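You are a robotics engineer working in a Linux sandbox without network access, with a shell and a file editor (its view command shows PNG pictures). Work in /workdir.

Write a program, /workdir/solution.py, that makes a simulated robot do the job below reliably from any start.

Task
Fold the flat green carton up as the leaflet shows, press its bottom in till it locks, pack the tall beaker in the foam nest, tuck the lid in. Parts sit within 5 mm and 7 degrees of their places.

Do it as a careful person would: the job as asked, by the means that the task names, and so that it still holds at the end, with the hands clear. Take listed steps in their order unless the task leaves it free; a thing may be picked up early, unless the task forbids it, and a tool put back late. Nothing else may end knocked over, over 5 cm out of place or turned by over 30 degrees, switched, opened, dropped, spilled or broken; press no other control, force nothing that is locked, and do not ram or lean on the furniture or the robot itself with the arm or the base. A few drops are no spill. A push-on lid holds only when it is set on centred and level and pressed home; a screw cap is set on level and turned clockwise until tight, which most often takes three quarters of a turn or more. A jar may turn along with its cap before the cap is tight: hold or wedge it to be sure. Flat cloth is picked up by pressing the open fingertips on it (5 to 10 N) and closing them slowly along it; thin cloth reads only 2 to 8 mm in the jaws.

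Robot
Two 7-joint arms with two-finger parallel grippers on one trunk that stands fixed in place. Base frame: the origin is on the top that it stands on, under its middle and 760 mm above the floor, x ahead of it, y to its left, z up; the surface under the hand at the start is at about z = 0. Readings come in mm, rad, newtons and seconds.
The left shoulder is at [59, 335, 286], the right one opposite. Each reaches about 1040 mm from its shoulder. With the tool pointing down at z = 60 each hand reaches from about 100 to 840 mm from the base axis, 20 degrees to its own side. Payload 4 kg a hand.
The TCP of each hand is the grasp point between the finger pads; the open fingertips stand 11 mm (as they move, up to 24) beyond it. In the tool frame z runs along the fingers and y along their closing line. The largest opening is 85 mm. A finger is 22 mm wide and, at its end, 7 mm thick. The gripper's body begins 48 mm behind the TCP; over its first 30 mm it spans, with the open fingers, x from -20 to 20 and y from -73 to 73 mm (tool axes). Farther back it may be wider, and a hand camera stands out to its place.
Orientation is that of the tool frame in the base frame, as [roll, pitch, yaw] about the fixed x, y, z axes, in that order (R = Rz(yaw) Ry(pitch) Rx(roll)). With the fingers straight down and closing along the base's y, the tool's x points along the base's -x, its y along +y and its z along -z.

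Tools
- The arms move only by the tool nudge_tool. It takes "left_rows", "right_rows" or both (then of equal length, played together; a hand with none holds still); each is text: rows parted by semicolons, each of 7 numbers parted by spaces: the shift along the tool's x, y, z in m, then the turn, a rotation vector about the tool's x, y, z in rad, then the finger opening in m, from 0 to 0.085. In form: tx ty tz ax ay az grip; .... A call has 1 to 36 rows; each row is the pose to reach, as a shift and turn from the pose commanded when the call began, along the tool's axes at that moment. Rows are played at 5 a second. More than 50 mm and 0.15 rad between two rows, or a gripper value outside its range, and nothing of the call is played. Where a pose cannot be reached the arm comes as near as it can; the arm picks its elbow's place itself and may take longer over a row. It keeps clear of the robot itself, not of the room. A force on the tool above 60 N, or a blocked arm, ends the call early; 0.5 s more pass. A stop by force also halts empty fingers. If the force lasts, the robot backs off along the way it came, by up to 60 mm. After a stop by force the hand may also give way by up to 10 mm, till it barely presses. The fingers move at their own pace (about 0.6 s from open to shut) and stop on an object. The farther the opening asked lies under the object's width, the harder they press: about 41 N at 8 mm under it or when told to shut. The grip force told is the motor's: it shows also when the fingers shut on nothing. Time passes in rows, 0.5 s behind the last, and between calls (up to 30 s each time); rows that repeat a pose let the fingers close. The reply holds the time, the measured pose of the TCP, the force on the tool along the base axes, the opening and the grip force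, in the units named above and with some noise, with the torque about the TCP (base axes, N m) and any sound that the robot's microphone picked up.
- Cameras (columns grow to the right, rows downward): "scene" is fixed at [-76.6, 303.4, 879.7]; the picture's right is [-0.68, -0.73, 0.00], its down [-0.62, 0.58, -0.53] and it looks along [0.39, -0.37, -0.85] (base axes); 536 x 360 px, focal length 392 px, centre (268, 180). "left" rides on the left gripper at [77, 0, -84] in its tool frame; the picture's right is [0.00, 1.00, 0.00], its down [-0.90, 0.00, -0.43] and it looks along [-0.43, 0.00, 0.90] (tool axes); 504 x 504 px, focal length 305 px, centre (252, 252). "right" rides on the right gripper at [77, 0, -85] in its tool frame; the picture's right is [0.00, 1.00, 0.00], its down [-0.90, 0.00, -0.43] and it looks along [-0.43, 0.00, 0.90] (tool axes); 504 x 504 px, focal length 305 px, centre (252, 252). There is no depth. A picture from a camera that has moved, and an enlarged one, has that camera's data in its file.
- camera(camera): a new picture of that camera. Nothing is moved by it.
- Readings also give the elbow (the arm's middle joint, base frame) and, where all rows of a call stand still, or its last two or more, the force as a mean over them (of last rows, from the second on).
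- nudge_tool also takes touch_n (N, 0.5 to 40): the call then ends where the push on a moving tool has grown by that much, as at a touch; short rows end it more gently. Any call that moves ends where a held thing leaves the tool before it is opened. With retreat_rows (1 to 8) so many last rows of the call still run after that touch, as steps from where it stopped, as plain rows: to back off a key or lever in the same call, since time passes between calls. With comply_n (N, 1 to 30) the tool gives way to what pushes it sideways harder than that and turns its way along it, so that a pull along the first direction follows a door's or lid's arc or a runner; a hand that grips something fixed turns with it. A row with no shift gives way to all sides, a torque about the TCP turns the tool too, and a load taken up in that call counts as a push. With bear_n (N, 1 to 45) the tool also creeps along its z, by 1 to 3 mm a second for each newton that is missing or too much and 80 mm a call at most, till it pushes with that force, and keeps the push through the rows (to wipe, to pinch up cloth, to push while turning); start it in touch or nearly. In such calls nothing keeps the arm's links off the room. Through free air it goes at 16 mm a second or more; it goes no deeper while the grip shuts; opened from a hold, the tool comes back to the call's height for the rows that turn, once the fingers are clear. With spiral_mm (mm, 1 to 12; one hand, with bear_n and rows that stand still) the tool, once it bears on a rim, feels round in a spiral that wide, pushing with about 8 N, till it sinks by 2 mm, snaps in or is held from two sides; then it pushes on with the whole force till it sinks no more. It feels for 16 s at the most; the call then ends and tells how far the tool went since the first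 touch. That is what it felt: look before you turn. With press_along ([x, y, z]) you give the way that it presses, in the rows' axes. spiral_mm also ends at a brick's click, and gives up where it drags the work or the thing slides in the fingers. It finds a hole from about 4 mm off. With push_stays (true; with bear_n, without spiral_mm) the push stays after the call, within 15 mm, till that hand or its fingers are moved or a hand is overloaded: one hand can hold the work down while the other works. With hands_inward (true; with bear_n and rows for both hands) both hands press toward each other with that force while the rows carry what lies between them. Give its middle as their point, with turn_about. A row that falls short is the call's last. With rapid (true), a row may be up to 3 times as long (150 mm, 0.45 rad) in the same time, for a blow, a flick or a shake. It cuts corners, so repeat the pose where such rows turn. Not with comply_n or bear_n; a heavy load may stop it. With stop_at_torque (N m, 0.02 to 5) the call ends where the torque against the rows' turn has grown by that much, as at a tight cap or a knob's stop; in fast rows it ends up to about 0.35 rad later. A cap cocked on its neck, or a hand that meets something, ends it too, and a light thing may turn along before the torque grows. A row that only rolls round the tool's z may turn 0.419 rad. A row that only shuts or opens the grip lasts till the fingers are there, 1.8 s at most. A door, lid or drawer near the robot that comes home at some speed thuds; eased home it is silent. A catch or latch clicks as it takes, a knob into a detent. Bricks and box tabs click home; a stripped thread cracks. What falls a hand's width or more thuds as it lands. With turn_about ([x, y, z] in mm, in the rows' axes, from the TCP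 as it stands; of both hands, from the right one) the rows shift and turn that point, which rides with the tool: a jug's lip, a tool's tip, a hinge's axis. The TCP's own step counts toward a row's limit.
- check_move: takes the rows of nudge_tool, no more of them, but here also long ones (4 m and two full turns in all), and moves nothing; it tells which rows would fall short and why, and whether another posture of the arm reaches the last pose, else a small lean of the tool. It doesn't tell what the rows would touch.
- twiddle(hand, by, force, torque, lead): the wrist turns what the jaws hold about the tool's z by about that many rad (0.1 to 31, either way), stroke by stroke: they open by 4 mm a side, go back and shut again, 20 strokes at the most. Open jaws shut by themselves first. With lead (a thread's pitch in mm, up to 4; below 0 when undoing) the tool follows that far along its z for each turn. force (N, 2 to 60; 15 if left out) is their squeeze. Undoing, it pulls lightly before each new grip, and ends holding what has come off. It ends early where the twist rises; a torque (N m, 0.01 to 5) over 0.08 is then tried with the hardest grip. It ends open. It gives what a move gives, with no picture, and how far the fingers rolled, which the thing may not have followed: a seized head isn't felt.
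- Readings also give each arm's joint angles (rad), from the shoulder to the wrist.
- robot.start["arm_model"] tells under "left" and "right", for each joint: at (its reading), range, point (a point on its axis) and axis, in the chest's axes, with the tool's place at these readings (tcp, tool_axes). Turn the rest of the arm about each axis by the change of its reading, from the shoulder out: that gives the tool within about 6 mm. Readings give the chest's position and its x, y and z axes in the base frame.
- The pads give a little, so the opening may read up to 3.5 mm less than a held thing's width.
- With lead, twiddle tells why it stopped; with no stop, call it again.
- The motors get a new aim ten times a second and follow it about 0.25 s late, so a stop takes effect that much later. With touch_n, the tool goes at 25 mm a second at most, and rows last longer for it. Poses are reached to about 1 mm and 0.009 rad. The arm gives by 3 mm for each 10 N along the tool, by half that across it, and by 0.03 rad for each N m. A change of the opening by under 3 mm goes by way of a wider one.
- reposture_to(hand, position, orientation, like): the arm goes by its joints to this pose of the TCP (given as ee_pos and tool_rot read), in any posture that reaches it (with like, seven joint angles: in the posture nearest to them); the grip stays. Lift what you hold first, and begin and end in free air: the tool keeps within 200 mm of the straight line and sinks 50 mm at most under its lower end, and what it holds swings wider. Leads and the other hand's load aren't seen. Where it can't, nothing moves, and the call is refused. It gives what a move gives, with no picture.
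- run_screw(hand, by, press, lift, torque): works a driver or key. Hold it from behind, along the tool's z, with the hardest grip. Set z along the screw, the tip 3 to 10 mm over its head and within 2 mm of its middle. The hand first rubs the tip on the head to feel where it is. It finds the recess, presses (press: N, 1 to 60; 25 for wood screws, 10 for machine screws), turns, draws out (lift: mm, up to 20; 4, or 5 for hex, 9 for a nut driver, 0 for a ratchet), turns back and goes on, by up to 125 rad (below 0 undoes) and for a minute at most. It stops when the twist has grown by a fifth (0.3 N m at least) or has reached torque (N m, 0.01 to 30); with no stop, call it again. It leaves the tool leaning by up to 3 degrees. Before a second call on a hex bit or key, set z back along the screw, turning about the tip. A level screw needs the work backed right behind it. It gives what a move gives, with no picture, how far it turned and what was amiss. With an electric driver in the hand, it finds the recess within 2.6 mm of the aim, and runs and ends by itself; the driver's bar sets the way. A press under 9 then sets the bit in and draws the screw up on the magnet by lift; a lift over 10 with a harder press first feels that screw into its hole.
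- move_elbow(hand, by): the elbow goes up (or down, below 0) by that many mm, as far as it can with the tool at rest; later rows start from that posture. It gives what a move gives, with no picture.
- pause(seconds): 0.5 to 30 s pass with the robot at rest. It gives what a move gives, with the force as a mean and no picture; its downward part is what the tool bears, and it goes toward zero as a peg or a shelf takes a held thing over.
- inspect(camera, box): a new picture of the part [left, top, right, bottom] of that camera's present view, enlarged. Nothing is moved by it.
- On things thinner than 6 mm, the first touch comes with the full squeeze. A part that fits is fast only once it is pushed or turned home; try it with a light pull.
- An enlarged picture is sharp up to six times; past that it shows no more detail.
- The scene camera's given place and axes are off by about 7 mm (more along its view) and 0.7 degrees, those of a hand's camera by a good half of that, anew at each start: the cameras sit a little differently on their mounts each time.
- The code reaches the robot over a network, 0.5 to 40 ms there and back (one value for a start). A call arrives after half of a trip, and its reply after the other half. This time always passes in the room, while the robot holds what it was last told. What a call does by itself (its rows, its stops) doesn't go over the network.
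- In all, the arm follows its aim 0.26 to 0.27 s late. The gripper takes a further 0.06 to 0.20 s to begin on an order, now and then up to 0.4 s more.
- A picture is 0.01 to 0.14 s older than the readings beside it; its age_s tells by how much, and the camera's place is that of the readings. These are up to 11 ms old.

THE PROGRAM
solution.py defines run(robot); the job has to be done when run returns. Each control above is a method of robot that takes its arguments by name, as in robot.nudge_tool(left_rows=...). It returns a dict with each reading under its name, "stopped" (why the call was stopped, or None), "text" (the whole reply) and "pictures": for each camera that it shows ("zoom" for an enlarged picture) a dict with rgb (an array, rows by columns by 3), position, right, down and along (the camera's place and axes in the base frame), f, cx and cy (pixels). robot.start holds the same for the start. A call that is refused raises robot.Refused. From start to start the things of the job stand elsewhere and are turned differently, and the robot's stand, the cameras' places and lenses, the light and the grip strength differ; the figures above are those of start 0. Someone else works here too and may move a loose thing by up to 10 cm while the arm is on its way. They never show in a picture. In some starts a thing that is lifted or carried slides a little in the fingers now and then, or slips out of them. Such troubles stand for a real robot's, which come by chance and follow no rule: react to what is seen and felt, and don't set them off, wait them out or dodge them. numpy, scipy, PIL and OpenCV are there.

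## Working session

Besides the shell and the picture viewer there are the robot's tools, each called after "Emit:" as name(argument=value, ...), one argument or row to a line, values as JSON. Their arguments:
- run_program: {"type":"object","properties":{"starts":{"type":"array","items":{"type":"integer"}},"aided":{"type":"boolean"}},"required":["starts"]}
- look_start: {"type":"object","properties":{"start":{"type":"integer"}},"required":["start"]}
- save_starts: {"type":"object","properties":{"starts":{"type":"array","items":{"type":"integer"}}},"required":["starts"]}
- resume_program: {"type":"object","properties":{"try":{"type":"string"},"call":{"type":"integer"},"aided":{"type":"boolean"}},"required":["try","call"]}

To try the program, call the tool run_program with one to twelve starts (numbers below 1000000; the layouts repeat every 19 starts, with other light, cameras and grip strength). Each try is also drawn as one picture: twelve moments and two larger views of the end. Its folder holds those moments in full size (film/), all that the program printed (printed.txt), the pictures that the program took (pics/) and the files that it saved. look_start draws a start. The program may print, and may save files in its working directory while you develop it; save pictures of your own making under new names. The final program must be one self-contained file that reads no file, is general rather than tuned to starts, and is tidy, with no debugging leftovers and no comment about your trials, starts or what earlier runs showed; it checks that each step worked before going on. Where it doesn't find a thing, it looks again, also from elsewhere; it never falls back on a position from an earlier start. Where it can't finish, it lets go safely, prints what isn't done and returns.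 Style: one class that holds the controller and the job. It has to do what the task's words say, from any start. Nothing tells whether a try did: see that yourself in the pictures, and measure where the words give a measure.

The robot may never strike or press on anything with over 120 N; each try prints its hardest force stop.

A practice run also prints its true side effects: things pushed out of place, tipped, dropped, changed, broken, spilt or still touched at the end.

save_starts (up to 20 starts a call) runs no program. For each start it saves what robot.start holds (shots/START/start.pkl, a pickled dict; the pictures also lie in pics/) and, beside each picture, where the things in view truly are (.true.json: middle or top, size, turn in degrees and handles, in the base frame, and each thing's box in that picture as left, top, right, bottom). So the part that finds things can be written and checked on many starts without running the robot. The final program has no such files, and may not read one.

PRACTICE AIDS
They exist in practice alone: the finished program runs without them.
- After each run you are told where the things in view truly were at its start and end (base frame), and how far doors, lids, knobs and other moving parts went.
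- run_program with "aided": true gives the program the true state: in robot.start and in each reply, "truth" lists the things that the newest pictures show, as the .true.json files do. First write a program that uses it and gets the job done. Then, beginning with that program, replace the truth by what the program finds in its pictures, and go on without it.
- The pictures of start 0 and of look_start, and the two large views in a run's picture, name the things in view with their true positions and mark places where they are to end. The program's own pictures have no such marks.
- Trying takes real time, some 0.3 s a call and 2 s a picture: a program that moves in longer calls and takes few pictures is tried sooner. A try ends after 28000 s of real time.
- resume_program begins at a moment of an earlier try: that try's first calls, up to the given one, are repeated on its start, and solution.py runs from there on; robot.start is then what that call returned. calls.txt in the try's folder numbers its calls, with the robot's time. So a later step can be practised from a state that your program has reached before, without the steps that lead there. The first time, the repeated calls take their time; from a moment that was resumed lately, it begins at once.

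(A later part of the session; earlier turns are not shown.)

```bash
cd /workdir; sed -n 1,420p solution.py
```

```text
"""Folds the green carton, locks its bottom, packs nest and beaker and tucks the lid in.

Lengths are in mm and angles in degrees. A pose is a 4 x 4 matrix in the robot's base frame.
The carton's frame lies in the middle of its printed front wall: x runs across that wall,
y towards the lid and z out of the carton.
"""
import collections
import itertools
from types import SimpleNamespace

import cv2
import numpy as np
from scipy.optimize import least_squares
from scipy.spatial import ConvexHull
from scipy.spatial.transform import Rotation

X, Y, Z = np.eye(3)
HANDS = ('left', 'right')


def sin(angle):
    return np.sin(np.radians(angle))


def cos(angle):
    return np.cos(np.radians(angle))


def unit(vectors):
    vectors = np.asarray(vectors, float)
    return vectors / (np.linalg.norm(vectors, axis=-1, keepdims=True) + 1e-12)


def heading(vector):
    return np.degrees(np.arctan2(vector[1], vector[0]))


def angle_between(a, b):
    return np.degrees(np.arccos(np.clip(unit(a) @ unit(b), -1, 1)))


def shift(*offset):
    pose = np.eye(4)
    pose[:3, 3] = np.hstack(offset)
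    return pose


def spin(vector):
    """The turn by a rotation vector given in degrees."""
    pose = np.eye(4)
    pose[:3, :3] = cv2.Rodrigues(np.radians(np.asarray(vector, float)))[0]
    return pose


def turn_of(pose):
    """The rotation vector of a pose, in degrees."""
    return np.degrees(Rotation.from_matrix(pose[:3, :3]).as_rotvec())


def aimed(z, y):
    """The turn whose z axis is z and whose y axis is nearest to y."""
    z = unit(z)
    y = unit(y - z * np.dot(y, z))
    pose = np.eye(4)
    pose[:3, :3] = np.column_stack([np.cross(y, z), y, z])
    return pose


def downward(yaw):
    """Fingers straight down, the hand's camera on the side that this heading points to."""
    return spin(Z * yaw) @ aimed(-Z, -Y)


def placed(position, pose):
    pose = pose.copy()
    pose[:3, 3] = position
    return pose


def inverse(pose):
    return np.linalg.inv(pose)


def carried(pose, points):
    return np.asarray(points, float) @ pose[:3, :3].T + pose[:3, 3]


def model(pose, angles=None):
    """A thing's pose and, for the carton, the angles of its folds."""
    return SimpleNamespace(pose=pose, angles=dict(angles or {}))


def tip_reach(opening):
    """How far the fingertips stand beyond the TCP at an opening."""
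    return 11 + 57 * (np.cos(np.arcsin(opening / 114 - 0.1045)) - 0.766)


def project(view, points):
    """Pixels (as array indices) of points given in the base frame."""
    local = (points - view.pose[:3, 3]) @ view.pose[:3, :3]
    return local[..., :2] / np.maximum(local[..., 2:], 1) * view.focal + view.centre


def rays(view, pixels):
    flat = (np.asarray(pixels, float) - view.centre) / view.focal
    return np.concatenate([flat, np.ones(flat.shape[:-1] + (1,))], -1) @ view.pose[:3, :3].T


def sample(image, pixels):
    """Bilinear look-up, zero outside of the image."""
    pixels = np.float32(np.atleast_2d(pixels))
    grid = pixels if pixels.ndim == 3 else pixels[None]
    values = cv2.remap(image, grid, None, cv2.INTER_LINEAR)
    return values if pixels.ndim == 3 else values[0]


def inside(polygon, points):
    """Which points lie in a polygon."""
    x, y = points[..., :1], points[..., 1:2]
    (x0, y0), (x1, y1) = polygon.T, np.roll(polygon, 1, 0).T
    return (((y0 > y) != (y1 > y)) & (x < x0 + (y - y0) * (x1 - x0) / (y1 - y0 + 1e-9))).sum(-1) % 2 == 1


def edge_normals(pixels, along, outward):
    """Unit normals of edges through pixels and along, pointing to the side of outward."""
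    normals = unit(along - pixels)[:, ::-1] * [1, -1]
    return normals * np.sign(((outward - pixels) * normals).sum(1, keepdims=True))


def find_edges(image, pixels, normals, reach):
    """Offset along each normal at which the image drops most steeply, and the size of that drop."""
    steps = np.arange(-reach - 2, reach + 2.1, 0.5)
    line = pixels[:, None] + normals[:, None] * steps[:, None]
    along = (normals[:, ::-1] * [1.5, -1.5])[:, None]
    profile = sum(sample(image, line + side * along) for side in (-1, 0, 1)) / 3
    drop = profile[:, :-6] - profile[:, 6:]
    middle = steps[3:-3]
    best = 1 + (drop * (1 - 0.4 * (middle / (reach + 1)) ** 2))[:, 1:-1].argmax(1)
    slope = profile[:, :-1] - profile[:, 1:]
    near = best[:, None] + np.arange(6)
    weight = np.maximum(np.take_along_axis(slope, near, 1), 0) ** 2 + 1e-12
    offset = (weight * (steps[near] + 0.25)).sum(1) / weight.sum(1)
    return offset, drop[np.arange(len(best)), best]


def outline(*corners):
    """A flat polygon's points, at most 5 mm apart."""
    corners = np.array([(x, y, 0) for x, y in corners], float)
    return np.vstack([np.linspace(a, b, int(np.linalg.norm(b - a) / 5) + 1, endpoint=False)
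                      for a, b in zip(corners, np.roll(corners, -1, 0))])


def mirrored(*corners):
    """The outline of which these corners are the right half."""
    return outline(*corners, *((-x, y) for x, y in corners[::-1]))


NEST = (51.2, 46.5, 23)
RING = np.array([(cos(angle), sin(angle), 0) for angle in range(0, 360, 8)])
SHAPES = {
    'front': mirrored((54, -60), (54, 60)),
    'side': mirrored((49, -60), (49, 60)),
    'notched': mirrored((53.6, 0), (53.1, -66.6), (27.2, -66.6), (27.2, -42.9)),
    'hook1': outline((-45.8, 0), (47.4, 0), (46.9, -47.3), (9, -47.3), (9, -29.5)),
    'tongue': mirrored((52.7, 0), (26.4, -49), (24.9, -64)),
    'dust1': outline((-45.5, 0), (46.3, 0), (27.2, 40.6), (-40.7, 40.6)),
    'lid': mirrored((54, 0), (54, 98.5)),
    'tuck': mirrored((53, 0), (53, 10), (45.5, 18)),
    'nest': mirrored((NEST[0], -NEST[1]), NEST[:2]),
    'hole': RING * 31,
    'beaker': np.vstack([RING * radius + height * Z for radius, height in ((29, 46), (27.5, -36), (23, -46))])}
SHAPES.update(hook2=SHAPES['hook1'] * [-1, 1, 1], dust2=SHAPES['dust1'] * [-1, 1, 1])


class Packer:
    """Controller and job. A step that has not worked raises RuntimeError; the job then looks anew and carries on."""

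    MOUNT = shift(76.8, 0, -84.6) @ aimed([-0.4298, 0, 0.9029], np.array([-0.9029, 0, -0.4298]))
    CRUISE = 300
    SHORT = 'a row fell short'
    WIDTHS = {'carton': (15, 21, 29), 'nest': (8, 11, 20), 'tipped nest': (38, 42, 52),
              'beaker': (48, 53, 60), 'tipped beaker': (48, 52, 60)}
    PARK = {'left': shift(480, 420, 400) @ downward(20), 'right': shift(380, -400, 400) @ downward(-20)}
    AIR = shift(418, -45, 415) @ spin(Z * 175)
    HULL = np.array([[0, 0, -20, 14], [0, 0, -65, 36], [0, 0, -120, 42], [0, 0, -190, 50], [0, 0, -260, 55],
                     [0, 0, -320, 60], [80, 0, -95, 26]], float)
    TABLE = np.stack(np.meshgrid(np.arange(40, 640, 5.), np.arange(-400, 640, 5.), 0, indexing='ij'), -1)[:, :, 0]
    FOOTPRINT = np.array([(-152, 178), (-42, 178), (-42, 103), (55, 103), (55, -126), (-126, -126),
                          (-152, -110)], float)

    def __init__(self, robot):
        self.robot = robot
        self.reading = robot.start
        self.arms = robot.start['arm_model']
        self.chest = np.array(robot.start['chest position'], float)
        self.aim = {hand: self.measured(hand) for hand in HANDS}
        self.grip = {hand: 85.0 for hand in HANDS}
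        self.correction = {hand: np.eye(4) for hand in HANDS}
        self.misfit = {hand: np.inf for hand in HANDS}
        self.table_colour = {}
        self.carton = self.nest = self.beaker = self.free = None
        self.holding = {hand: None for hand in HANDS}
        self.held = np.eye(4)
        self.packed, self.released = [], None
        self.guesses = [{}]
        self.surveyed = self.closed = False
        self.tries = collections.Counter()

    # ------------------------------------------------------------------ readings and rows

    def measured(self, hand):
        pose = shift(self.reading[hand + '_ee_pos'])
        pose[:3, :3] = Rotation.from_euler('xyz', self.reading[hand + '_tool_rot']).as_matrix()
        return pose

    def joints(self, hand):
        return np.array(self.reading[hand + '_joint angles'], float)

    def opening(self, hand):
        return self.reading[hand + '_opening']

    def force(self, hand):
        return np.array(self.reading.get(hand + '_mean force', self.reading[hand + '_wrist_force']), float)

    def settle(self, seconds=0.5):
        """Lets the arms come to rest and takes where they are as what they were told."""
        self.reading = self.robot.pause(seconds=seconds)
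        for hand in HANDS:
            if np.linalg.norm(self.force(hand)) < 3:
                self.aim[hand] = self.measured(hand)

    @staticmethod
    def between(start, goal, speed, turn):
        """Evenly spaced poses from start (left out) to goal, at most speed mm and turn degrees apart."""
        way, vector = goal[:3, 3] - start[:3, 3], turn_of(inverse(start) @ goal)
        count = max(1, int(np.ceil(max(np.linalg.norm(way) / speed, np.linalg.norm(vector) / turn) - 1e-6)))
        return [shift(way * part) @ start @ spin(vector * part) for part in np.arange(1, count + 1) / count]

    def rows(self, hand, steps, speed, turn):
        """A step is a pose, an opening or a pair of both."""
        pose, grip, rows = self.aim[hand], self.grip[hand], []
        for step in steps:
            goal, grip = step if isinstance(step, tuple) else (pose, step) if np.isscalar(step) else (step, grip)
            rows += [(stop, grip) for stop in self.between(pose, goal, speed, turn)]
            pose = goal
        return rows

    def play(self, steps, speed=45, turn=8.2, **options):
        """Moves the hands through their steps together. Returns why that was stopped, or None."""
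        rows = {hand: self.rows(hand, own, speed, turn) for hand, own in steps.items()}
        count = max(map(len, rows.values()))
        rows = {hand: own + own[-1:] * (count - len(own)) for hand, own in rows.items()}
        while count:
            changes = {hand: [inverse(self.aim[hand]) @ pose for pose, _ in own[:36]] for hand, own in rows.items()}
            size = min(next((k for k, change in enumerate(own) if np.trace(change) < 0.12), len(own))
                       for own in changes.values())
            texts = {hand + '_rows': '; '.join(
                ' '.join('%.5f' % value for value in (*change[:3, 3] / 1000, *np.radians(turn_of(change)), grip / 1000))
                for change, (_, grip) in zip(changes[hand][:size], own)) for hand, own in rows.items()}
            self.reading = self.robot.nudge_tool(**texts, **options)
            for hand, own in rows.items():
                self.aim[hand], self.grip[hand] = own[size - 1]
                del own[:size]
            count -= size
            why = self.reading['stopped']
            if not why and any(np.linalg.norm((self.measured(h) - self.aim[h])[:3, 3]) > 15 for h in rows):
                why = self.SHORT
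            if why:
                self.reading = self.robot.pause(seconds=0.5)
                for hand in rows:
                    self.aim[hand] = self.measured(hand)
                    if self.reading[hand + '_finger_force'] < 3:
                        self.grip[hand] = float(np.clip(self.opening(hand), 0, 85))
                return why
        return None

    def move(self, hand, *steps, **options):
        """A move that is meant to run to its end."""
        why = self.play({hand: steps}, **options)
        if why:
            raise RuntimeError('the %s hand was stopped: %s' % (hand, why))

    def feel(self, hand, *steps, limit, speed=5, **options):
        """A slow move that ends at a touch of limit newtons. Tells whether there was one."""
        why = self.play({hand: steps}, speed=speed, touch_n=limit, **options)
        if why and 'force' not in why:
            raise RuntimeError('the %s hand was stopped: %s' % (hand, why))
        return bool(why)

    def arrive(self, hand, pose, **options):
        """Goes to a pose and takes out what is left of the error there."""
        self.move(hand, pose, pose, **options)
        self.settle()
        self.move(hand, pose)

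    # ------------------------------------------------------------------ planning

    def chain(self, hand, joints):
        """The tool's pose and the joints' points and axes."""
        arm, pose, points, axes = self.arms[hand], shift(self.chest), [], []
        for axis, point, zero, angle in zip(arm['axis'], arm['point'], arm['at'], joints):
            points.append(pose[:3, :3] @ point + pose[:3, 3])
            axes.append(pose[:3, :3] @ axis)
            link = spin(np.multiply(axis, np.degrees(angle - zero)))
            link[:3, 3] = point - link[:3, :3] @ point
            pose = pose @ link
        tool = shift(arm['tcp'])
        tool[:3, :3] = np.transpose(arm['tool_axes'])
        return pose @ tool, np.array(points), np.array(axes)

    def joint_step(self, hand, joints, goal, rise=0.0):
        """The least change of the joints towards a pose, raising the elbow too, and the error before it."""
        tool, points, axes = self.chain(hand, joints)
        error = np.r_[(goal - tool)[:3, 3] / 300, np.radians(turn_of(goal @ inverse(tool)))]
        jacobian = np.vstack([np.cross(axes, tool[:3, 3] - points).T / 300, axes.T])
        solver = jacobian.T @ np.linalg.inv(jacobian @ jacobian.T + 1e-3 * np.eye(6))
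        lift = np.r_[np.cross(axes[:3], points[3] - points[:3])[:, 2] / 300 * rise, np.zeros(4)]
        step = solver @ error + lift - solver @ jacobian @ lift
        return step * min(1, 0.4 / (abs(step).max() + 1e-9)), np.linalg.norm(error) * 300

    def margin(self, hand, joints):
        """How far the joints are from their limits, and the elbow from straight, in radians."""
        low, high = np.transpose(self.arms[hand]['range'])
        return min((np.minimum(joints - low, high - joints) * [1, 1, 1, 2.5, 1, 2, 0.5]).min(), joints[3] - 0.3)

    def posture(self, hand, pose):
        """Joints that reach a pose with the elbow up, and their margin (below 0 if none do)."""
        wrist = carried(pose, -309 * Z) - self.shoulder(hand)
        joints = np.array([np.radians(heading(wrist)) * (-1 if hand == 'left' else 1), 0.5, 0, 1.6, 0, 1.2, 0])
        for count in range(36):
            step, error = self.joint_step(hand, joints, pose, rise=0.6 * (count < 30))
            joints = (joints + step + np.pi) % (2 * np.pi) - np.pi
        return joints, self.margin(hand, joints) - error / 20

    def shoulder(self, hand):
        return self.chest + self.arms[hand]['point'][1]

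    def follow(self, hand, joints, poses):
        """The joints after these poses, as the controller would move them, and the least margin on the way."""
        worst = np.inf
        for pose in poses:
            for _ in range(3):
                step, error = self.joint_step(hand, joints, pose)
                joints = joints + step
            worst = min(worst, self.margin(hand, joints) - error / 50)
        return joints, worst

    def raise_elbow(self, hand):
        """Turns the elbow back to the top if it has swung out."""
        _, points, _ = self.chain(hand, self.joints(hand))
        line = unit(points[5] - points[1])
        out, top = (way - line * (way @ line) for way in (points[3] - points[1], Z))
        if angle_between(out, top) > 12:
            self.reading = self.robot.move_elbow(hand=hand, by=300)

    def lifted(self, hand, pose, height, reach=670):
        """A pose raised to a height, or as near to that as the arm's length allows."""
        wrist = carried(pose, -309 * Z) - self.shoulder(hand)
        spare = np.sqrt(max(0, reach ** 2 - wrist[:2] @ wrist[:2])) - wrist[2]
        return shift(Z * max(0, min(height - pose[2, 3], spare))) @ pose

    def route(self, hand, goal, height, lead):
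        """Poses up to a height, across and down to the goal, rolling the way that the wrist can go.

        All but the roll is done within the first part of the way across that lead tells."""
        start = self.aim[hand]
        first, last = self.lifted(hand, start, height), self.lifted(hand, goal, height)
        way, change = (last - first)[:3, 3], inverse(first) @ last
        swing = unit(np.cross(Z, change[:3, 2])) * angle_between(Z, change[:3, 2])
        roll = turn_of(spin(-swing) @ change)[2]
        rise = self.between(start, first, 44, 8) if first[2, 3] > start[2, 3] else []
        descent = self.between(last, goal, 35, 8) if last[2, 3] > goal[2, 3] else []
        best = (-0.03, None)
        for twist in sorted((roll - 360, roll, roll + 360), key=abs):
            count = int(max(np.linalg.norm(way) / 44 / lead, np.hypot(twist, np.linalg.norm(swing) / lead) / 7.5)) + 1
            poses = rise + [shift(way * min(1, part / lead)) @ first @ spin(swing * min(1, part / lead))
                            @ spin(Z * twist * part) for part in np.arange(1, count + 1) / count] + descent
            best = max(best, (self.follow(hand, self.joints(hand), poses)[1], poses), key=lambda route: route[0])
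            if best[0] > 0.06:
                break
        return best[1], first, last

    def travel(self, hand, goal, grip=None, height=CRUISE, lead=1.0):
        """Takes a hand to a pose through the free air above the work."""
        poses, first, last = self.route(hand, goal, height, lead)
        if poses is None:
            self.move(hand, first)
            self.raise_elbow(hand)
            poses, first, last = self.route(hand, goal, height, lead)
        if poses is None:
            self.reposture(hand, last)
            poses = [last, goal]
        self.move(hand, *poses[:-1], (poses[-1], self.grip[hand] if grip is None else grip), turn=8.5)
        self.raise_elbow(hand)

    def reposture(self, hand, pose):
        """Goes to a pose by the joints, with the elbow up if there is a way to that."""
        goal = dict(hand=hand, position=pose[:3, 3].tolist(),
                    orientation=Rotation.from_matrix(pose[:3, :3]).as_euler('xyz').tolist())
        joints = np.clip(self.posture(hand, pose)[0], -3.04, 3.04)
        try:
            self.reading = self.robot.reposture_to(**goal, like=joints.tolist())
        except self.robot.Refused:
            self.reading = self.robot.reposture_to(**goal)
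        self.settle()
        self.raise_elbow(hand)

    def clearance(self, pose, opening, ignore=()):
        """The least gap between a hand at this pose and the table, the room, the robot and the things of the job."""
        knuckles = [[0, side * (opening / 3 + 24), -50, 20] for side in (-1, 1)]
        hull = np.vstack([self.HULL, knuckles])
        points, radii = carried(pose, hull[:, :3]), hull[:, 3]
        x, y, z = points.T
        clutter = 45 * (hull[:, 2] < -80) * (self.room(self.free, points) < radii / 2)
        gaps = [z - clutter, 570 - y, np.maximum(0.9 * (470 + 0.45 * z - x), z - 285), np.hypot(x, y) - 50, x - 10]
        gaps += [np.hypot(*(points - self.shoulder(hand))[:, :2].T) - 85 for hand in HANDS]
        for name, centre, radius, top in self.obstacles():
            if name not in ignore:
                aside = np.hypot(x - centre[0], y - centre[1]) - radius
                gaps.append(np.where((aside > 0) & (z > top), np.hypot(aside, z - top), np.maximum(aside, z - top)))
```

Emit:
run_program(
  starts=[7011,7012,7013,7014,7015,7016,7017,7018,7019,7020,7021,7022],
)

```text
start 7011: the program ran to its end; ended at 476 s after 272 calls; force stops 0; side effects: none; picture: runs/072_start7011/film.png
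truly, at the start (base frame, mm): green beaker carton middle [248.0, 69.0, 0.0], turned 44.0 degrees; foam nest middle [198.0, -94.0, 32.0], turned -68.0 degrees; tall beaker middle [344.0, -71.0, 54.0], turned -138.0 degrees; tuck flap middle [557.0, 163.0, 235.0], turned to 63.0 degrees (shut 90.0, open 0.0); front wall middle [561.0, 163.0, 178.0], turned to 89.9 degrees (shut 0.0, open 90.0); lid middle [610.0, 163.0, 242.0], turned to 87.2 degrees (shut 90.0, open -15.0); other side wall middle [611.0, 217.0, 180.0], turned to 89.9 degrees (shut 0.0, open 90.0); side wall middle [610.0, 108.0, 179.0], turned to 89.9 degrees (shut 0.0, open 90.0); second dust flap middle [613.0, 81.0, 242.0], turned to 80.0 degrees (shut 90.0, open 0.0); other side wall middle [616.0, 101.0, 179.0], turned to 89.9 degrees (shut 0.0, open 90.0); tuck flap middle [563.0, 167.0, 111.0], turned to 58.0 degrees (shut 90.0, open 0.0); tuck flap middle [570.0, 46.0, 267.0], turned to 87.0 degrees (shut 90.0, open 0.0); notched bottom flap middle [591.0, 163.0, 122.0], turned to 89.9 degrees (shut 90.0, open 0.0); front wall middle [566.0, 46.0, 178.0], turned to 89.9 degrees (shut 0.0, open 90.0); lid middle [617.0, 167.0, 120.0], turned to 90.1 degrees (shut 90.0, open -15.0); lid middle [619.0, 46.0, 258.0], turned to 68.5 degrees (shut 90.0, open -15.0)
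truly, at the end (base frame, mm): tuck flap middle [557.0, 163.0, 235.0], turned to 63.0 degrees (shut 90.0, open 0.0); green beaker carton lid middle [391.0, 193.0, 120.0], turned to 90.1 degrees (shut 90.0, open 0.0); green beaker carton first dust flap middle [356.0, 199.0, 119.0], turned to 90.0 degrees (shut 90.0, open 0.0); green beaker carton tuck flap middle [394.0, 242.0, 110.0], turned to 89.4 degrees (shut 90.0, open 0.0); front wall middle [561.0, 163.0, 178.0], turned to 89.9 degrees (shut 0.0, open 90.0); lid middle [610.0, 163.0, 242.0], turned to 87.2 degrees (shut 90.0, open -15.0); other side wall middle [611.0, 217.0, 180.0], turned to 89.9 degrees (shut 0.0, open 90.0); tuck flap middle [570.0, 46.0, 267.0], turned to 87.0 degrees (shut 90.0, open 0.0); tuck flap middle [570.0, 285.0, 133.0], turned to 86.0 degrees (shut 90.0, open 0.0); green beaker carton front wall middle [392.0, 243.0, 58.0], turned to 89.3 degrees (shut 90.0, open 4.0); green beaker carton side wall middle [336.0, 197.0, 59.0], turned to 89.3 degrees (shut 90.0, open 4.0); green beaker carton other side wall middle [445.0, 191.0, 59.0], turned to 89.3 degrees (shut 90.0, open 4.0); second dust flap middle [613.0, 81.0, 242.0], turned to 80.0 degrees (shut 90.0, open 0.0); tuck flap middle [563.0, 167.0, 111.0], turned to 58.0 degrees (shut 90.0, open 0.0); notched bottom flap middle [591.0, 163.0, 122.0], turned to 89.9 degrees (shut 90.0, open 0.0); front wall middle [566.0, 46.0, 178.0], turned to 89.9 degrees (shut 0.0, open 90.0)
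truly, parts that move: tuck flap turns from 90 (shut) to 0 (open) degrees: 63 at the start, 63 to 63 on the way, 63 at the end; front wall turns from 0 (shut) to 90 (open) degrees: 89.9 at the start, 89.9 to 89.9 on the way, 89.9 at the end; lid turns from 90 (shut) to -15 (open) degrees: 87.2 at the start, 87.2 to 87.2 on the way, 87.2 at the end; other side wall turns from 0 (shut) to 90 (open) degrees: 89.9 at the start, 89.9 to 89.9 on the way, 89.9 at the end; side wall turns from 0 (shut) to 90 (open) degrees: 89.9 at the start, 89.9 to 90 on the way, 90 at the end; second dust flap turns from 90 (shut) to 0 (open) degrees: 80 at the start, 80 to 84.5 on the way, 80 at the end; other side wall turns from 0 (shut) to 90 (open) degrees: 89.9 at the start, 89.9 to 89.9 on the way, 89.9 at the end; tuck flap turns from 90 (shut) to 0 (open) degrees: 58 at the start, 58 to 58 on the way, 58 at the end
close lid: the tuck did not go in
close lid: the tuck did not go in
close lid: the tuck did not go in

start 7012: the program ran to its end; ended at 411 s after 229 calls; force stops 0; side effects: none; picture: runs/072_start7012/film.png
truly, at the start (base frame, mm): green beaker carton middle [335.0, 315.0, 0.0], turned -149.0 degrees; foam nest middle [159.0, 25.0, 32.0], turned -32.0 degrees; tall beaker middle [333.0, -46.0, 54.0], turned 85.0 degrees; tuck flap middle [572.0, 29.0, 270.0], turned to 78.0 degrees (shut 90.0, open 0.0); front wall middle [568.0, 29.0, 178.0], turned to 90.0 degrees (shut 0.0, open 90.0); tuck flap middle [570.0, 146.0, 267.0], turned to 87.0 degrees (shut 90.0, open 0.0); first dust flap middle [615.0, -6.0, 242.0], turned to 80.0 degrees (shut 90.0, open 0.0); lid middle [622.0, 28.0, 259.0], turned to 67.0 degrees (shut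 90.0, open -15.0); second dust flap middle [616.0, 63.0, 242.0], turned to 80.0 degrees (shut 90.0, open 0.0); tuck flap middle [568.0, 501.0, 141.0], turned to 87.0 degrees (shut 90.0, open 0.0); first dust flap middle [612.0, 111.0, 242.0], turned to 80.0 degrees (shut 90.0, open 0.0); front wall middle [566.0, 146.0, 178.0], turned to 89.9 degrees (shut 0.0, open 90.0); side wall middle [617.0, -26.0, 179.0], turned to 90.0 degrees (shut 0.0, open 90.0); lid middle [619.0, 146.0, 258.0], turned to 68.5 degrees (shut 90.0, open -15.0); tuck flap middle [562.0, 35.0, 111.0], turned to 58.0 degrees (shut 90.0, open 0.0); other side wall middle [619.0, 83.0, 179.0], turned to 90.0 degrees (shut 0.0, open 90.0)
truly, at the end (base frame, mm): green beaker carton middle [385.0, 159.0, 60.0], turned 178.0 degrees; tuck flap middle [557.0, 263.0, 235.0], turned to 63.0 degrees (shut 90.0, open 0.0); green beaker carton lid middle [387.0, 208.0, 120.0], turned to 90.1 degrees (shut 90.0, open 0.0); green beaker carton first dust flap middle [352.0, 212.0, 119.0], turned to 90.0 degrees (shut 90.0, open 0.0); green beaker carton tuck flap middle [388.0, 257.0, 110.0], turned to 89.4 degrees (shut 90.0, open 0.0); tuck flap middle [570.0, 146.0, 267.0], turned to 87.0 degrees (shut 90.0, open 0.0); front wall middle [561.0, 263.0, 178.0], turned to 89.9 degrees (shut 0.0, open 90.0); lid middle [610.0, 263.0, 242.0], turned to 87.2 degrees (shut 90.0, open -15.0); front wall middle [566.0, 146.0, 178.0], turned to 89.9 degrees (shut 0.0, open 90.0); lid middle [619.0, 146.0, 258.0], turned to 68.5 degrees (shut 90.0, open -15.0); green beaker carton front wall middle [387.0, 258.0, 58.0], turned to 89.3 degrees (shut 90.0, open 4.0); green beaker carton side wall middle [331.0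, 210.0, 59.0], turned to 89.3 degrees (shut 90.0, open 4.0); green beaker carton other side wall middle [441.0, 207.0, 59.0], turned to 89.3 degrees (shut 90.0, open 4.0); other side wall middle [616.0, 201.0, 179.0], turned to 89.9 degrees (shut 0.0, open 90.0); other side wall middle [611.0, 318.0, 180.0], turned to 89.9 degrees (shut 0.0, open 90.0); first dust flap middle [612.0, 111.0, 242.0], turned to 80.0 degrees (shut 90.0, open 0.0)
truly, parts that move: tuck flap turns from 90 (shut) to 0 (open) degrees: 78 at the start, 78 to 78 on the way, 78 at the end; front wall turns from 0 (shut) to 90 (open) degrees: 90 at the start, 90 to 90 on the way, 90 at the end; tuck flap turns from 90 (shut) to 0 (open) degrees: 87 at the start, 87 to 87 on the way, 87 at the end; first dust flap turns from 90 (shut) to 0 (open) degrees: 80 at the start, 80 to 80 on the way, 80 at the end; lid turns from 90 (shut) to -15 (open) degrees: 67 at the start, 67 to 67 on the way, 67 at the end; second dust flap turns from 90 (shut) to 0 (open) degrees: 80 at the start, 80 to 88.5 on the way, 80 at the end; tuck flap turns from 90 (shut) to 0 (open) degrees: 87 at the start, 87 to 87 on the way, 87 at the end; first dust flap turns from 90 (shut) to 0 (open) degrees: 80 at the start, 80 to 80 on the way, 80 at the end

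start 7013: the program ran to its end; ended at 424 s after 244 calls; force stops 0; side effects: none; picture: runs/072_start7013/film.png
truly, at the start (base frame, mm): green beaker carton middle [291.0, 129.0, 0.0], turned 38.0 degrees; foam nest middle [257.0, -135.0, 32.0], turned 76.0 degrees; tall beaker middle [418.0, -169.0, 54.0], turned -132.0 degrees; tuck flap middle [607.0, 113.0, 235.0], turned to 63.0 degrees (shut 90.0, open 0.0); tuck flap middle [622.0, -121.0, 270.0], turned to 78.0 degrees (shut 90.0, open 0.0); tuck flap middle [620.0, -4.0, 267.0], turned to 87.0 degrees (shut 90.0, open 0.0); front wall middle [611.0, 113.0, 178.0], turned to 89.9 degrees (shut 0.0, open 90.0); lid middle [660.0, 113.0, 242.0], turned to 87.2 degrees (shut 90.0, open -15.0); front wall middle [618.0, -121.0, 178.0], turned to 90.0 degrees (shut 0.0, open 90.0); first dust flap middle [665.0, -156.0, 242.0], turned to 80.0 degrees (shut 90.0, open 0.0); second dust flap middle [663.0, 31.0, 242.0], turned to 80.0 degrees (shut 90.0, open 0.0); lid middle [672.0, -122.0, 259.0], turned to 67.0 degrees (shut 90.0, open -15.0); second dust flap middle [666.0, -87.0, 242.0], turned to 80.0 degrees (shut 90.0, open 0.0); front wall middle [616.0, -4.0, 178.0], turned to 89.9 degrees (shut 0.0, open 90.0); lid middle [669.0, -4.0, 258.0], turned to 68.5 degrees (shut 90.0, open -15.0); other side wall middle [661.0, 168.0, 180.0], turned to 89.9 degrees (shut 0.0, open 90.0)
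truly, at the end (base frame, mm): green beaker carton middle [388.0, 122.0, 60.0], turned 178.0 degrees; green beaker carton lid middle [390.0, 171.0, 120.0], turned to 90.1 degrees (shut 90.0, open 0.0); green beaker carton first dust flap middle [356.0, 176.0, 119.0], turned to 90.0 degrees (shut 90.0, open 0.0); green beaker carton tuck flap middle [392.0, 220.0, 110.0], turned to 89.4 degrees (shut 90.0, open 0.0); tuck flap middle [607.0, 113.0, 235.0], turned to 63.0 degrees (shut 90.0, open 0.0); green beaker carton front wall middle [391.0, 221.0, 58.0], turned to 89.3 degrees (shut 90.0, open 4.0); green beaker carton side wall middle [335.0, 173.0, 59.0], turned to 89.3 degrees (shut 90.0, open 4.0); front wall middle [611.0, 113.0, 178.0], turned to 89.9 degrees (shut 0.0, open 90.0); lid middle [660.0, 113.0, 242.0], turned to 87.2 degrees (shut 90.0, open -15.0); other side wall middle [661.0, 168.0, 180.0], turned to 89.9 degrees (shut 0.0, open 90.0); tuck flap middle [620.0, -4.0, 267.0], turned to 87.0 degrees (shut 90.0, open 0.0); tuck flap middle [613.0, 118.0, 111.0], turned to 58.0 degrees (shut 90.0, open 0.0); green beaker carton notched bottom flap middle [390.0, 191.0, 3.0], turned to 89.8 degrees (shut 90.0, open 0.0); second hooked bottom flap middle [323.0, 353.0, 38.0], turned to 3.6 degrees (shut 90.0, open 0.0); gift carton blank middle [400.0, 375.0, 38.0], turned -90.0 degrees; gift carton blank middle [387.0, 374.0, 33.0], turned -93.0 degrees
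truly, parts that move: tuck flap turns from 90 (shut) to 0 (open) degrees: 63 at the start, 63 to 63 on the way, 63 at the end; tuck flap turns from 90 (shut) to 0 (open) degrees: 78 at the start, 78 to 78 on the way, 78 at the end; tuck flap turns from 90 (shut) to 0 (open) degrees: 87 at the start, 87 to 87 on the way, 87 at the end; front wall turns from 0 (shut) to 90 (open) degrees: 89.9 at the start, 89.9 to 89.9 on the way, 89.9 at the end; lid turns from 90 (shut) to -15 (open) degrees: 87.2 at the start, 87.2 to 87.2 on the way, 87.2 at the end; front wall turns from 0 (shut) to 90 (open) degrees: 90 at the start, 90 to 90 on the way, 90 at the end; first dust flap turns from 90 (shut) to 0 (open) degrees: 80 at the start, 80 to 88.5 on the way, 80 at the end; second dust flap turns from 90 (shut) to 0 (open) degrees: 80 at the start, 80 to 80 on the way, 80 at the end
close lid: the tuck did not go in

start 7014: the program ran to its end; ended at 564 s after 322 calls; force stops 0; side effects: none; picture: runs/072_start7014/film.png
truly, at the start (base frame, mm): green beaker carton middle [271.0, 124.0, 0.0], turned 34.0 degrees; foam nest middle [241.0, -90.0, 32.0], turned -18.0 degrees; tall beaker middle [478.0, -95.0, 50.0], turned 85.0 degrees; tuck flap middle [607.0, 213.0, 235.0], turned to 63.0 degrees (shut 90.0, open 0.0); tuck flap middle [622.0, -21.0, 270.0], turned to 78.0 degrees (shut 90.0, open 0.0); tuck flap middle [620.0, 96.0, 267.0], turned to 87.0 degrees (shut 90.0, open 0.0); front wall middle [611.0, 213.0, 178.0], turned to 89.9 degrees (shut 0.0, open 90.0); front wall middle [618.0, -21.0, 178.0], turned to 90.0 degrees (shut 0.0, open 90.0); first dust flap middle [664.0, -56.0, 242.0], turned to 80.0 degrees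 (shut 90.0, open 0.0); front wall middle [616.0, 96.0, 178.0], turned to 89.9 degrees (shut 0.0, open 90.0); first dust flap middle [657.0, 178.0, 239.0], turned to 88.5 degrees (shut 90.0, open 0.0); lid middle [660.0, 213.0, 242.0], turned to 87.2 degrees (shut 90.0, open -15.0); lid middle [672.0, -22.0, 259.0], turned to 67.0 degrees (shut 90.0, open -15.0); side wall middle [667.0, -76.0, 179.0], turned to 90.0 degrees (shut 0.0, open 90.0); second dust flap middle [666.0, 13.0, 242.0], turned to 80.0 degrees (shut 90.0, open 0.0); tuck flap middle [613.0, 217.0, 111.0], turned to 58.0 degrees (shut 90.0, open 0.0)
truly, at the end (base frame, mm): green beaker carton middle [383.0, 155.0, 60.0], turned 175.0 degrees; green beaker carton lid middle [387.0, 204.0, 120.0], turned to 90.1 degrees (shut 90.0, open 0.0); green beaker carton first dust flap middle [353.0, 211.0, 119.0], turned to 90.0 degrees (shut 90.0, open 0.0); green beaker carton tuck flap middle [391.0, 253.0, 110.0], turned to 89.4 degrees (shut 90.0, open 0.0); tuck flap middle [607.0, 213.0, 235.0], turned to 63.0 degrees (shut 90.0, open 0.0); green beaker carton front wall middle [390.0, 254.0, 58.0], turned to 89.3 degrees (shut 90.0, open 4.0); front wall middle [611.0, 213.0, 178.0], turned to 89.9 degrees (shut 0.0, open 90.0); green beaker carton side wall middle [332.0, 209.0, 59.0], turned to 89.3 degrees (shut 90.0, open 4.0); green beaker carton other side wall middle [441.0, 200.0, 59.0], turned to 89.3 degrees (shut 90.0, open 4.0); tuck flap middle [620.0, 96.0, 267.0], turned to 87.0 degrees (shut 90.0, open 0.0); lid middle [660.0, 213.0, 242.0], turned to 87.2 degrees (shut 90.0, open -15.0); first dust flap middle [657.0, 178.0, 239.0], turned to 88.5 degrees (shut 90.0, open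 0.0); front wall middle [616.0, 96.0, 178.0], turned to 89.9 degrees (shut 0.0, open 90.0); tuck flap middle [613.0, 217.0, 111.0], turned to 58.0 degrees (shut 90.0, open 0.0); tuck flap middle [620.0, 335.0, 133.0], turned to 86.0 degrees (shut 90.0, open 0.0); side wall middle [660.0, 158.0, 179.0], turned to 89.9 degrees (shut 0.0, open 90.0)
truly, parts that move: tuck flap turns from 90 (shut) to 0 (open) degrees: 63 at the start, 63 to 63 on the way, 63 at the end; tuck flap turns from 90 (shut) to 0 (open) degrees: 78 at the start, 78 to 78 on the way, 78 at the end; tuck flap turns from 90 (shut) to 0 (open) degrees: 87 at the start, 87 to 87 on the way, 87 at the end; front wall turns from 0 (shut) to 90 (open) degrees: 89.9 at the start, 89.9 to 89.9 on the way, 89.9 at the end; front wall turns from 0 (shut) to 90 (open) degrees: 90 at the start, 90 to 90 on the way, 90 at the end; first dust flap turns from 90 (shut) to 0 (open) degrees: 80 at the start, 80 to 80 on the way, 80 at the end; front wall turns from 0 (shut) to 90 (open) degrees: 89.9 at the start, 89.9 to 89.9 on the way, 89.9 at the end; first dust flap turns from 90 (shut) to 0 (open) degrees: 88.5 at the start, 88.5 to 88.5 on the way, 88.5 at the end
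insert nest: the left hand was stopped: stopped in row 27 (left hand): the held thing left the tool; the commanded pose is now the measured one
stand beaker: the right hand was stopped: stopped in row 7 (right hand): the held thing left the tool; the commanded pose is now the measured one

start 7015: the program ran to its end; ended at 449 s after 250 calls; force stops 0; side effects: none; picture: runs/072_start7015/film.png
truly, at the start (base frame, mm): green beaker carton middle [346.0, 154.0, 0.0], turned -166.0 degrees; foam nest middle [189.0, -110.0, 32.0], turned 139.0 degrees; tall beaker middle [320.0, -261.0, 29.0], turned 2.0 degrees; tuck flap middle [557.0, 163.0, 235.0], turned to 63.0 degrees (shut 90.0, open 0.0); first dust flap middle [615.0, -106.0, 242.0], turned to 80.0 degrees (shut 90.0, open 0.0); tuck flap middle [572.0, -71.0, 270.0], turned to 78.0 degrees (shut 90.0, open 0.0); side wall middle [617.0, -126.0, 179.0], turned to 90.0 degrees (shut 0.0, open 90.0); second dust flap middle [608.0, 197.0, 239.0], turned to 88.5 degrees (shut 90.0, open 0.0); front wall middle [568.0, -71.0, 178.0], turned to 90.0 degrees (shut 0.0, open 90.0); front wall middle [561.0, 163.0, 178.0], turned to 89.9 degrees (shut 0.0, open 90.0); tuck flap middle [570.0, 285.0, 133.0], turned to 86.0 degrees (shut 90.0, open 0.0); other side wall middle [611.0, 218.0, 180.0], turned to 89.9 degrees (shut 0.0, open 90.0); lid middle [610.0, 163.0, 242.0], turned to 87.2 degrees (shut 90.0, open -15.0); tuck flap middle [562.0, -65.0, 111.0], turned to 58.0 degrees (shut 90.0, open 0.0); notched bottom flap middle [598.0, -71.0, 123.0], turned to 89.8 degrees (shut 90.0, open 0.0); boxed beaker leaflet middle [535.0, -303.0, 124.0], turned -90.0 degrees
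truly, at the end (base frame, mm): green beaker carton middle [386.0, 155.0, 60.0], turned 175.0 degrees; tuck flap middle [557.0, 163.0, 235.0], turned to 63.0 degrees (shut 90.0, open 0.0); green beaker carton lid middle [389.0, 204.0, 120.0], turned to 90.1 degrees (shut 90.0, open 0.0); green beaker carton first dust flap middle [355.0, 210.0, 119.0], turned to 90.0 degrees (shut 90.0, open 0.0); green beaker carton tuck flap middle [393.0, 253.0, 110.0], turned to 89.4 degrees (shut 90.0, open 0.0); front wall middle [561.0, 163.0, 178.0], turned to 89.9 degrees (shut 0.0, open 90.0); lid middle [610.0, 163.0, 242.0], turned to 87.2 degrees (shut 90.0, open -15.0); other side wall middle [611.0, 218.0, 180.0], turned to 89.9 degrees (shut 0.0, open 90.0); tuck flap middle [570.0, 285.0, 133.0], turned to 86.0 degrees (shut 90.0, open 0.0); green beaker carton front wall middle [392.0, 254.0, 58.0], turned to 89.3 degrees (shut 90.0, open 4.0); tuck flap middle [570.0, 46.0, 267.0], turned to 87.0 degrees (shut 90.0, open 0.0); tuck flap middle [563.0, 168.0, 111.0], turned to 58.0 degrees (shut 90.0, open 0.0); second dust flap middle [613.0, 81.0, 242.0], turned to 80.0 degrees (shut 90.0, open 0.0); side wall middle [610.0, 108.0, 179.0], turned to 89.9 degrees (shut 0.0, open 90.0); notched bottom flap middle [591.0, 164.0, 122.0], turned to 89.9 degrees (shut 90.0, open 0.0); front wall middle [566.0, 46.0, 178.0], turned to 89.9 degrees (shut 0.0, open 90.0)
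truly, parts that move: tuck flap turns from 90 (shut) to 0 (open) degrees: 63 at the start, 63 to 63 on the way, 63 at the end; first dust flap turns from 90 (shut) to 0 (open) degrees: 80 at the start, 80 to 88.5 on the way, 80 at the end; tuck flap turns from 90 (shut) to 0 (open) degrees: 78 at the start, 78 to 78 on the way, 78 at the end; side wall turns from 0 (shut) to 90 (open) degrees: 90 at the start, 89.9 to 90 on the way, 89.9 at the end; second dust flap turns from 90 (shut) to 0 (open) degrees: 88.5 at the start, 80 to 88.5 on the way, 80 at the end; front wall turns from 0 (shut) to 90 (open) degrees: 90 at the start, 90 to 90 on the way, 90 at the end; front wall turns from 0 (shut) to 90 (open) degrees: 89.9 at the start, 89.9 to 89.9 on the way, 89.9 at the end; tuck flap turns from 90 (shut) to 0 (open) degrees: 86 at the start, 86 to 86 on the way, 86 at the end

start 7016: the program ran to its end; ended at 407 s after 229 calls; force stops 0; side effects: none; picture: runs/072_start7016/film.png
truly, at the start (base frame, mm): green beaker carton middle [228.0, 299.0, 0.0], turned -160.0 degrees; foam nest middle [166.0, -10.0, 31.0], turned 175.0 degrees; tall beaker middle [323.0, 46.0, 54.0], turned -111.0 degrees; tuck flap middle [572.0, 79.0, 270.0], turned to 78.0 degrees (shut 90.0, open 0.0); front wall middle [568.0, 79.0, 178.0], turned to 90.0 degrees (shut 0.0, open 90.0); first dust flap middle [615.0, 44.0, 242.0], turned to 80.0 degrees (shut 90.0, open 0.0); tuck flap middle [562.0, 85.0, 111.0], turned to 58.0 degrees (shut 90.0, open 0.0); side wall middle [617.0, 24.0, 179.0], turned to 90.0 degrees (shut 0.0, open 90.0); beaker board middle [289.0, 24.0, 4.0], turned -93.0 degrees; lid middle [622.0, 78.0, 259.0],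 turned to 67.0 degrees (shut 90.0, open -15.0); notched bottom flap middle [598.0, 79.0, 123.0], turned to 89.8 degrees (shut 90.0, open 0.0); boxed beaker leaflet middle [535.0, -153.0, 124.0], turned -90.0 degrees; tuck flap middle [570.0, 196.0, 267.0], turned to 87.0 degrees (shut 90.0, open 0.0); tuck flap middle [569.0, 551.0, 141.0], turned to 87.0 degrees (shut 90.0, open 0.0); front wall middle [566.0, 85.0, 58.0], turned to 90.0 degrees (shut 0.0, open 90.0); front wall middle [566.0, 196.0, 178.0], turned to 89.9 degrees (shut 0.0, open 90.0)
truly, at the end (base frame, mm): tuck flap middle [570.0, 196.0, 267.0], turned to 87.0 degrees (shut 90.0, open 0.0); green beaker carton lid middle [387.0, 208.0, 120.0], turned to 90.1 degrees (shut 90.0, open 0.0); green beaker carton first dust flap middle [352.0, 213.0, 119.0], turned to 90.0 degrees (shut 90.0, open 0.0); green beaker carton tuck flap middle [389.0, 257.0, 110.0], turned to 89.4 degrees (shut 90.0, open 0.0); front wall middle [561.0, 313.0, 178.0], turned to 89.9 degrees (shut 0.0, open 90.0); front wall middle [566.0, 196.0, 178.0], turned to 89.9 degrees (shut 0.0, open 90.0); lid middle [619.0, 196.0, 258.0], turned to 68.5 degrees (shut 90.0, open -15.0); first dust flap middle [613.0, 161.0, 242.0], turned to 80.0 degrees (shut 90.0, open 0.0); tuck flap middle [572.0, 79.0, 270.0], turned to 78.0 degrees (shut 90.0, open 0.0); green beaker carton front wall middle [388.0, 258.0, 58.0], turned to 89.3 degrees (shut 90.0, open 4.0); other side wall middle [616.0, 251.0, 179.0], turned to 89.9 degrees (shut 0.0, open 90.0); green beaker carton side wall middle [331.0, 211.0, 59.0], turned to 89.3 degrees (shut 90.0, open 4.0); green beaker carton other side wall middle [440.0, 206.0, 59.0],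 turned to 89.3 degrees (shut 90.0, open 4.0); second dust flap middle [616.0, 113.0, 242.0], turned to 80.0 degrees (shut 90.0, open 0.0); tuck flap middle [562.0, 202.0, 111.0], turned to 58.0 degrees (shut 90.0, open 0.0); tuck flap middle [563.0, 317.0, 111.0], turned to 58.0 degrees (shut 90.0, open 0.0)
truly, parts that move: tuck flap turns from 90 (shut) to 0 (open) degrees: 78 at the start, 78 to 78 on the way, 78 at the end; front wall turns from 0 (shut) to 90 (open) degrees: 90 at the start, 90 to 90 on the way, 90 at the end; first dust flap turns from 90 (shut) to 0 (open) degrees: 80 at the start, 80 to 84.5 on the way, 80 at the end; tuck flap turns from 90 (shut) to 0 (open) degrees: 58 at the start, 58 to 58 on the way, 58 at the end; side wall turns from 0 (shut) to 90 (open) degrees: 90 at the start, 89.9 to 90 on the way, 90 at the end; lid turns from 90 (shut) to -15 (open) degrees: 67 at the start, 2.4 to 68.5 on the way, 68.5 at the end; notched bottom flap turns from 90 (shut) to 0 (open) degrees: 89.8 at the start, 89.8 to 89.9 on the way, 89.9 at the end; tuck flap turns from 90 (shut) to 0 (open) degrees: 87 at the start, 87 to 87 on the way, 87 at the end

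start 7017: the program ran to its end; ended at 394 s after 223 calls; force stops 0; side effects: none; picture: runs/072_start7017/film.png
truly, at the start (base frame, mm): green beaker carton middle [350.0, 368.0, 0.0], turned -94.0 degrees; foam nest middle [226.0, 38.0, 32.0], turned -139.0 degrees; tall beaker middle [389.0, 11.0, 54.0], turned 137.0 degrees; tuck flap middle [619.0, 551.0, 141.0], turned to 87.0 degrees (shut 90.0, open 0.0); tuck flap middle [622.0, 79.0, 270.0], turned to 78.0 degrees (shut 90.0, open 0.0); lid middle [668.0, 549.0, 135.0], turned to 72.0 degrees (shut 90.0, open -15.0); second dust flap middle [664.0, 584.0, 121.0], turned to 82.0 degrees (shut 90.0, open 0.0); tuck flap middle [620.0, 435.0, 133.0], turned to 86.0 degrees (shut 90.0, open 0.0); first dust flap middle [661.0, 515.0, 121.0], turned to 82.0 degrees (shut 90.0, open 0.0); lid middle [509.0, 576.0, 32.0], turned to 6.8 degrees (shut 90.0, open -15.0); gift carton blank middle [400.0, 575.0, 38.0], turned -90.0 degrees; lid middle [506.0, 586.0, 30.0], turned to 6.2 degrees (shut 90.0, open -15.0); lid middle [496.0, 568.0, 27.0], turned to 5.6 degrees (shut 90.0, open -15.0); lid middle [481.0, 553.0, 25.0], turned to 5.1 degrees (shut 90.0, open -15.0); front wall middle [618.0, 79.0, 178.0], turned to 90.0 degrees (shut 0.0, open 90.0); gift carton blank middle [387.0, 573.0, 33.0], turned -93.0 degrees
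truly, at the end (base frame, mm): green beaker carton lid middle [386.0, 205.0, 120.0], turned to 90.1 degrees (shut 90.0, open 0.0); green beaker carton first dust flap middle [352.0, 210.0, 119.0], turned to 90.0 degrees (shut 90.0, open 0.0); green beaker carton tuck flap middle [388.0, 254.0, 110.0], turned to 89.4 degrees (shut 90.0, open 0.0); tuck flap middle [620.0, 196.0, 267.0], turned to 87.0 degrees (shut 90.0, open 0.0); tuck flap middle [607.0, 313.0, 235.0], turned to 63.0 degrees (shut 90.0, open 0.0); green beaker carton front wall middle [387.0, 255.0, 58.0], turned to 89.3 degrees (shut 90.0, open 4.0); front wall middle [616.0, 196.0, 178.0], turned to 89.9 degrees (shut 0.0, open 90.0); front wall middle [611.0, 313.0, 178.0], turned to 89.9 degrees (shut 0.0, open 90.0); lid middle [660.0, 313.0, 242.0], turned to 87.2 degrees (shut 90.0, open -15.0); lid middle [669.0, 196.0, 258.0], turned to 68.5 degrees (shut 90.0, open -15.0); tuck flap middle [612.0, 202.0, 111.0], turned to 58.0 degrees (shut 90.0, open 0.0); front wall middle [618.0, 79.0, 178.0], turned to 90.0 degrees (shut 0.0, open 90.0); green beaker carton notched bottom flap middle [386.0, 225.0, 3.0], turned to 89.8 degrees (shut 90.0, open 0.0); notched bottom flap middle [646.0, 196.0, 122.0], turned to 89.9 degrees (shut 90.0, open 0.0); other side wall middle [669.0, 133.0, 179.0], turned to 90.0 degrees (shut 0.0, open 90.0); tuck flap middle [612.0, 85.0, 111.0], turned to 58.0 degrees (shut 90.0, open 0.0)
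truly, parts that move: tuck flap turns from 90 (shut) to 0 (open) degrees: 87 at the start, 87 to 87 on the way, 87 at the end; tuck flap turns from 90 (shut) to 0 (open) degrees: 78 at the start, 78 to 78 on the way, 78 at the end; lid turns from 90 (shut) to -15 (open) degrees: 72 at the start, 72 to 72 on the way, 72 at the end; second dust flap turns from 90 (shut) to 0 (open) degrees: 82 at the start, 80 to 82 on the way, 80 at the end; tuck flap turns from 90 (shut) to 0 (open) degrees: 86 at the start, 86 to 86 on the way, 86 at the end; first dust flap turns from 90 (shut) to 0 (open) degrees: 82 at the start, 80 to 82 on the way, 80 at the end; lid turns from 90 (shut) to -15 (open) degrees: 6.8 at the start, 6.8 to 6.8 on the way, 6.8 at the end; lid turns from 90 (shut) to -15 (open) degrees: 6.2 at the start, 6.2 to 6.2 on the way, 6.2 at the end

start 7018: the program ran to its end; ended at 411 s after 230 calls; force stops 0; side effects: none; picture: runs/072_start7018/film.png
truly, at the start (base frame, mm): green beaker carton middle [310.0, 337.0, 0.0], turned -103.0 degrees; foam nest middle [211.0, 68.0, 32.0], turned -96.0 degrees; tall beaker middle [371.0, 66.0, 54.0], turned 52.0 degrees; gift carton blank middle [400.0, 575.0, 38.0], turned -90.0 degrees; tuck flap middle [622.0, 79.0, 270.0], turned to 78.0 degrees (shut 90.0, open 0.0); gift carton blank middle [387.0, 573.0, 33.0], turned -93.0 degrees; tuck flap middle [619.0, 551.0, 141.0], turned to 87.0 degrees (shut 90.0, open 0.0); gift carton blank middle [373.0, 568.0, 30.0], turned -98.0 degrees; bottom tongue flap middle [315.0, 574.0, 40.0], turned to -3.5 degrees (shut 90.0, open 0.0); second hooked bottom flap middle [323.0, 553.0, 38.0], turned to 3.6 degrees (shut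 90.0, open 0.0); second hooked bottom flap middle [320.0, 561.0, 35.0], turned to 3.2 degrees (shut 90.0, open 0.0); bottom tongue flap middle [312.0, 581.0, 37.0], turned to -3.7 degrees (shut 90.0, open 0.0); side wall middle [399.0, 677.0, 39.0], turned to -0.0 degrees (shut 0.0, open 90.0); front wall middle [398.0, 672.0, 36.0], turned to -0.0 degrees (shut 0.0, open 90.0); lid middle [481.0, 553.0, 25.0], turned to 5.1 degrees (shut 90.0, open -15.0); bottom tongue flap middle [302.0, 578.0, 34.0], turned to -3.7 degrees (shut 90.0, open 0.0)
truly, at the end (base frame, mm): green beaker carton middle [381.0, 189.0, 60.0], turned 178.0 degrees; green beaker carton lid middle [383.0, 238.0, 120.0], turned to 90.1 degrees (shut 90.0, open 0.0); green beaker carton first dust flap middle [348.0, 243.0, 119.0], turned to 90.0 degrees (shut 90.0, open 0.0); green beaker carton tuck flap middle [385.0, 287.0, 110.0], turned to 89.4 degrees (shut 90.0, open 0.0); tuck flap middle [607.0, 313.0, 235.0], turned to 63.0 degrees (shut 90.0, open 0.0); tuck flap middle [620.0, 196.0, 267.0], turned to 87.0 degrees (shut 90.0, open 0.0); green beaker carton front wall middle [384.0, 288.0, 58.0], turned to 89.3 degrees (shut 90.0, open 4.0); front wall middle [611.0, 313.0, 178.0], turned to 89.9 degrees (shut 0.0, open 90.0); green beaker carton side wall middle [328.0, 241.0, 59.0], turned to 89.3 degrees (shut 90.0, open 4.0); front wall middle [616.0, 196.0, 178.0], turned to 89.9 degrees (shut 0.0, open 90.0); lid middle [660.0, 313.0, 242.0], turned to 87.2 degrees (shut 90.0, open -15.0); lid middle [669.0, 196.0, 258.0], turned to 68.5 degrees (shut 90.0, open -15.0); side wall middle [660.0, 258.0, 179.0], turned to 89.9 degrees (shut 0.0, open 90.0); first dust flap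 middle [663.0, 161.0, 242.0], turned to 80.0 degrees (shut 90.0, open 0.0); tuck flap middle [622.0, 79.0, 270.0], turned to 78.0 degrees (shut 90.0, open 0.0); tuck flap middle [613.0, 317.0, 111.0], turned to 58.0 degrees (shut 90.0, open 0.0)
truly, parts that move: tuck flap turns from 90 (shut) to 0 (open) degrees: 78 at the start, 78 to 78 on the way, 78 at the end; tuck flap turns from 90 (shut) to 0 (open) degrees: 87 at the start, 87 to 87 on the way, 87 at the end; bottom tongue flap turns from 90 (shut) to 0 (open) degrees: -3.5 at the start, -3.5 to -3.5 on the way, -3.5 at the end; second hooked bottom flap turns from 90 (shut) to 0 (open) degrees: 3.6 at the start, 3.6 to 3.6 on the way, 3.6 at the end; second hooked bottom flap turns from 90 (shut) to 0 (open) degrees: 3.2 at the start, 3.2 to 3.2 on the way, 3.2 at the end; bottom tongue flap turns from 90 (shut) to 0 (open) degrees: -3.7 at the start, -3.7 to -3.7 on the way, -3.7 at the end; side wall turns from 0 (shut) to 90 (open) degrees: -0 at the start, -0 to 90 on the way, 89.9 at the end; front wall turns from 0 (shut) to 90 (open) degrees: -0 at the start, -0 to 90 on the way, 89.9 at the end

start 7019: the program ran to its end; ended at 425 s after 233 calls; force stops 0; side effects: none; picture: runs/072_start7019/film.png
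truly, at the start (base frame, mm): green beaker carton middle [366.0, 385.0, 0.0], turned 26.0 degrees; foam nest middle [258.0, 169.0, 32.0], turned 20.0 degrees; tall beaker middle [439.0, 134.0, 54.0], turned -166.0 degrees; tuck flap middle [619.0, 651.0, 141.0], turned to 87.0 degrees (shut 90.0, open 0.0); gift carton blank middle [400.0, 675.0, 38.0], turned -90.0 degrees; tuck flap middle [620.0, 535.0, 133.0], turned to 86.0 degrees (shut 90.0, open 0.0); gift carton blank middle [387.0, 673.0, 33.0], turned -93.0 degrees; lid middle [481.0, 653.0, 25.0], turned to 5.1 degrees (shut 90.0, open -15.0); gift carton blank middle [373.0, 668.0, 30.0], turned -98.0 degrees; lid middle [496.0, 668.0, 27.0], turned to 5.6 degrees (shut 90.0, open -15.0); lid middle [509.0, 676.0, 32.0], turned to 6.8 degrees (shut 90.0, open -15.0); gift carton blank middle [371.0, 669.0, 27.0], turned -98.0 degrees; lid middle [465.0, 624.0, 12.0], turned to 2.4 degrees (shut 90.0, open -15.0); lid middle [506.0, 686.0, 30.0], turned to 6.2 degrees (shut 90.0, open -15.0); second hooked bottom flap middle [323.0, 653.0, 38.0], turned to 3.6 degrees (shut 90.0, open 0.0); second hooked bottom flap middle [320.0, 661.0, 35.0], turned to 3.2 degrees (shut 90.0, open 0.0)
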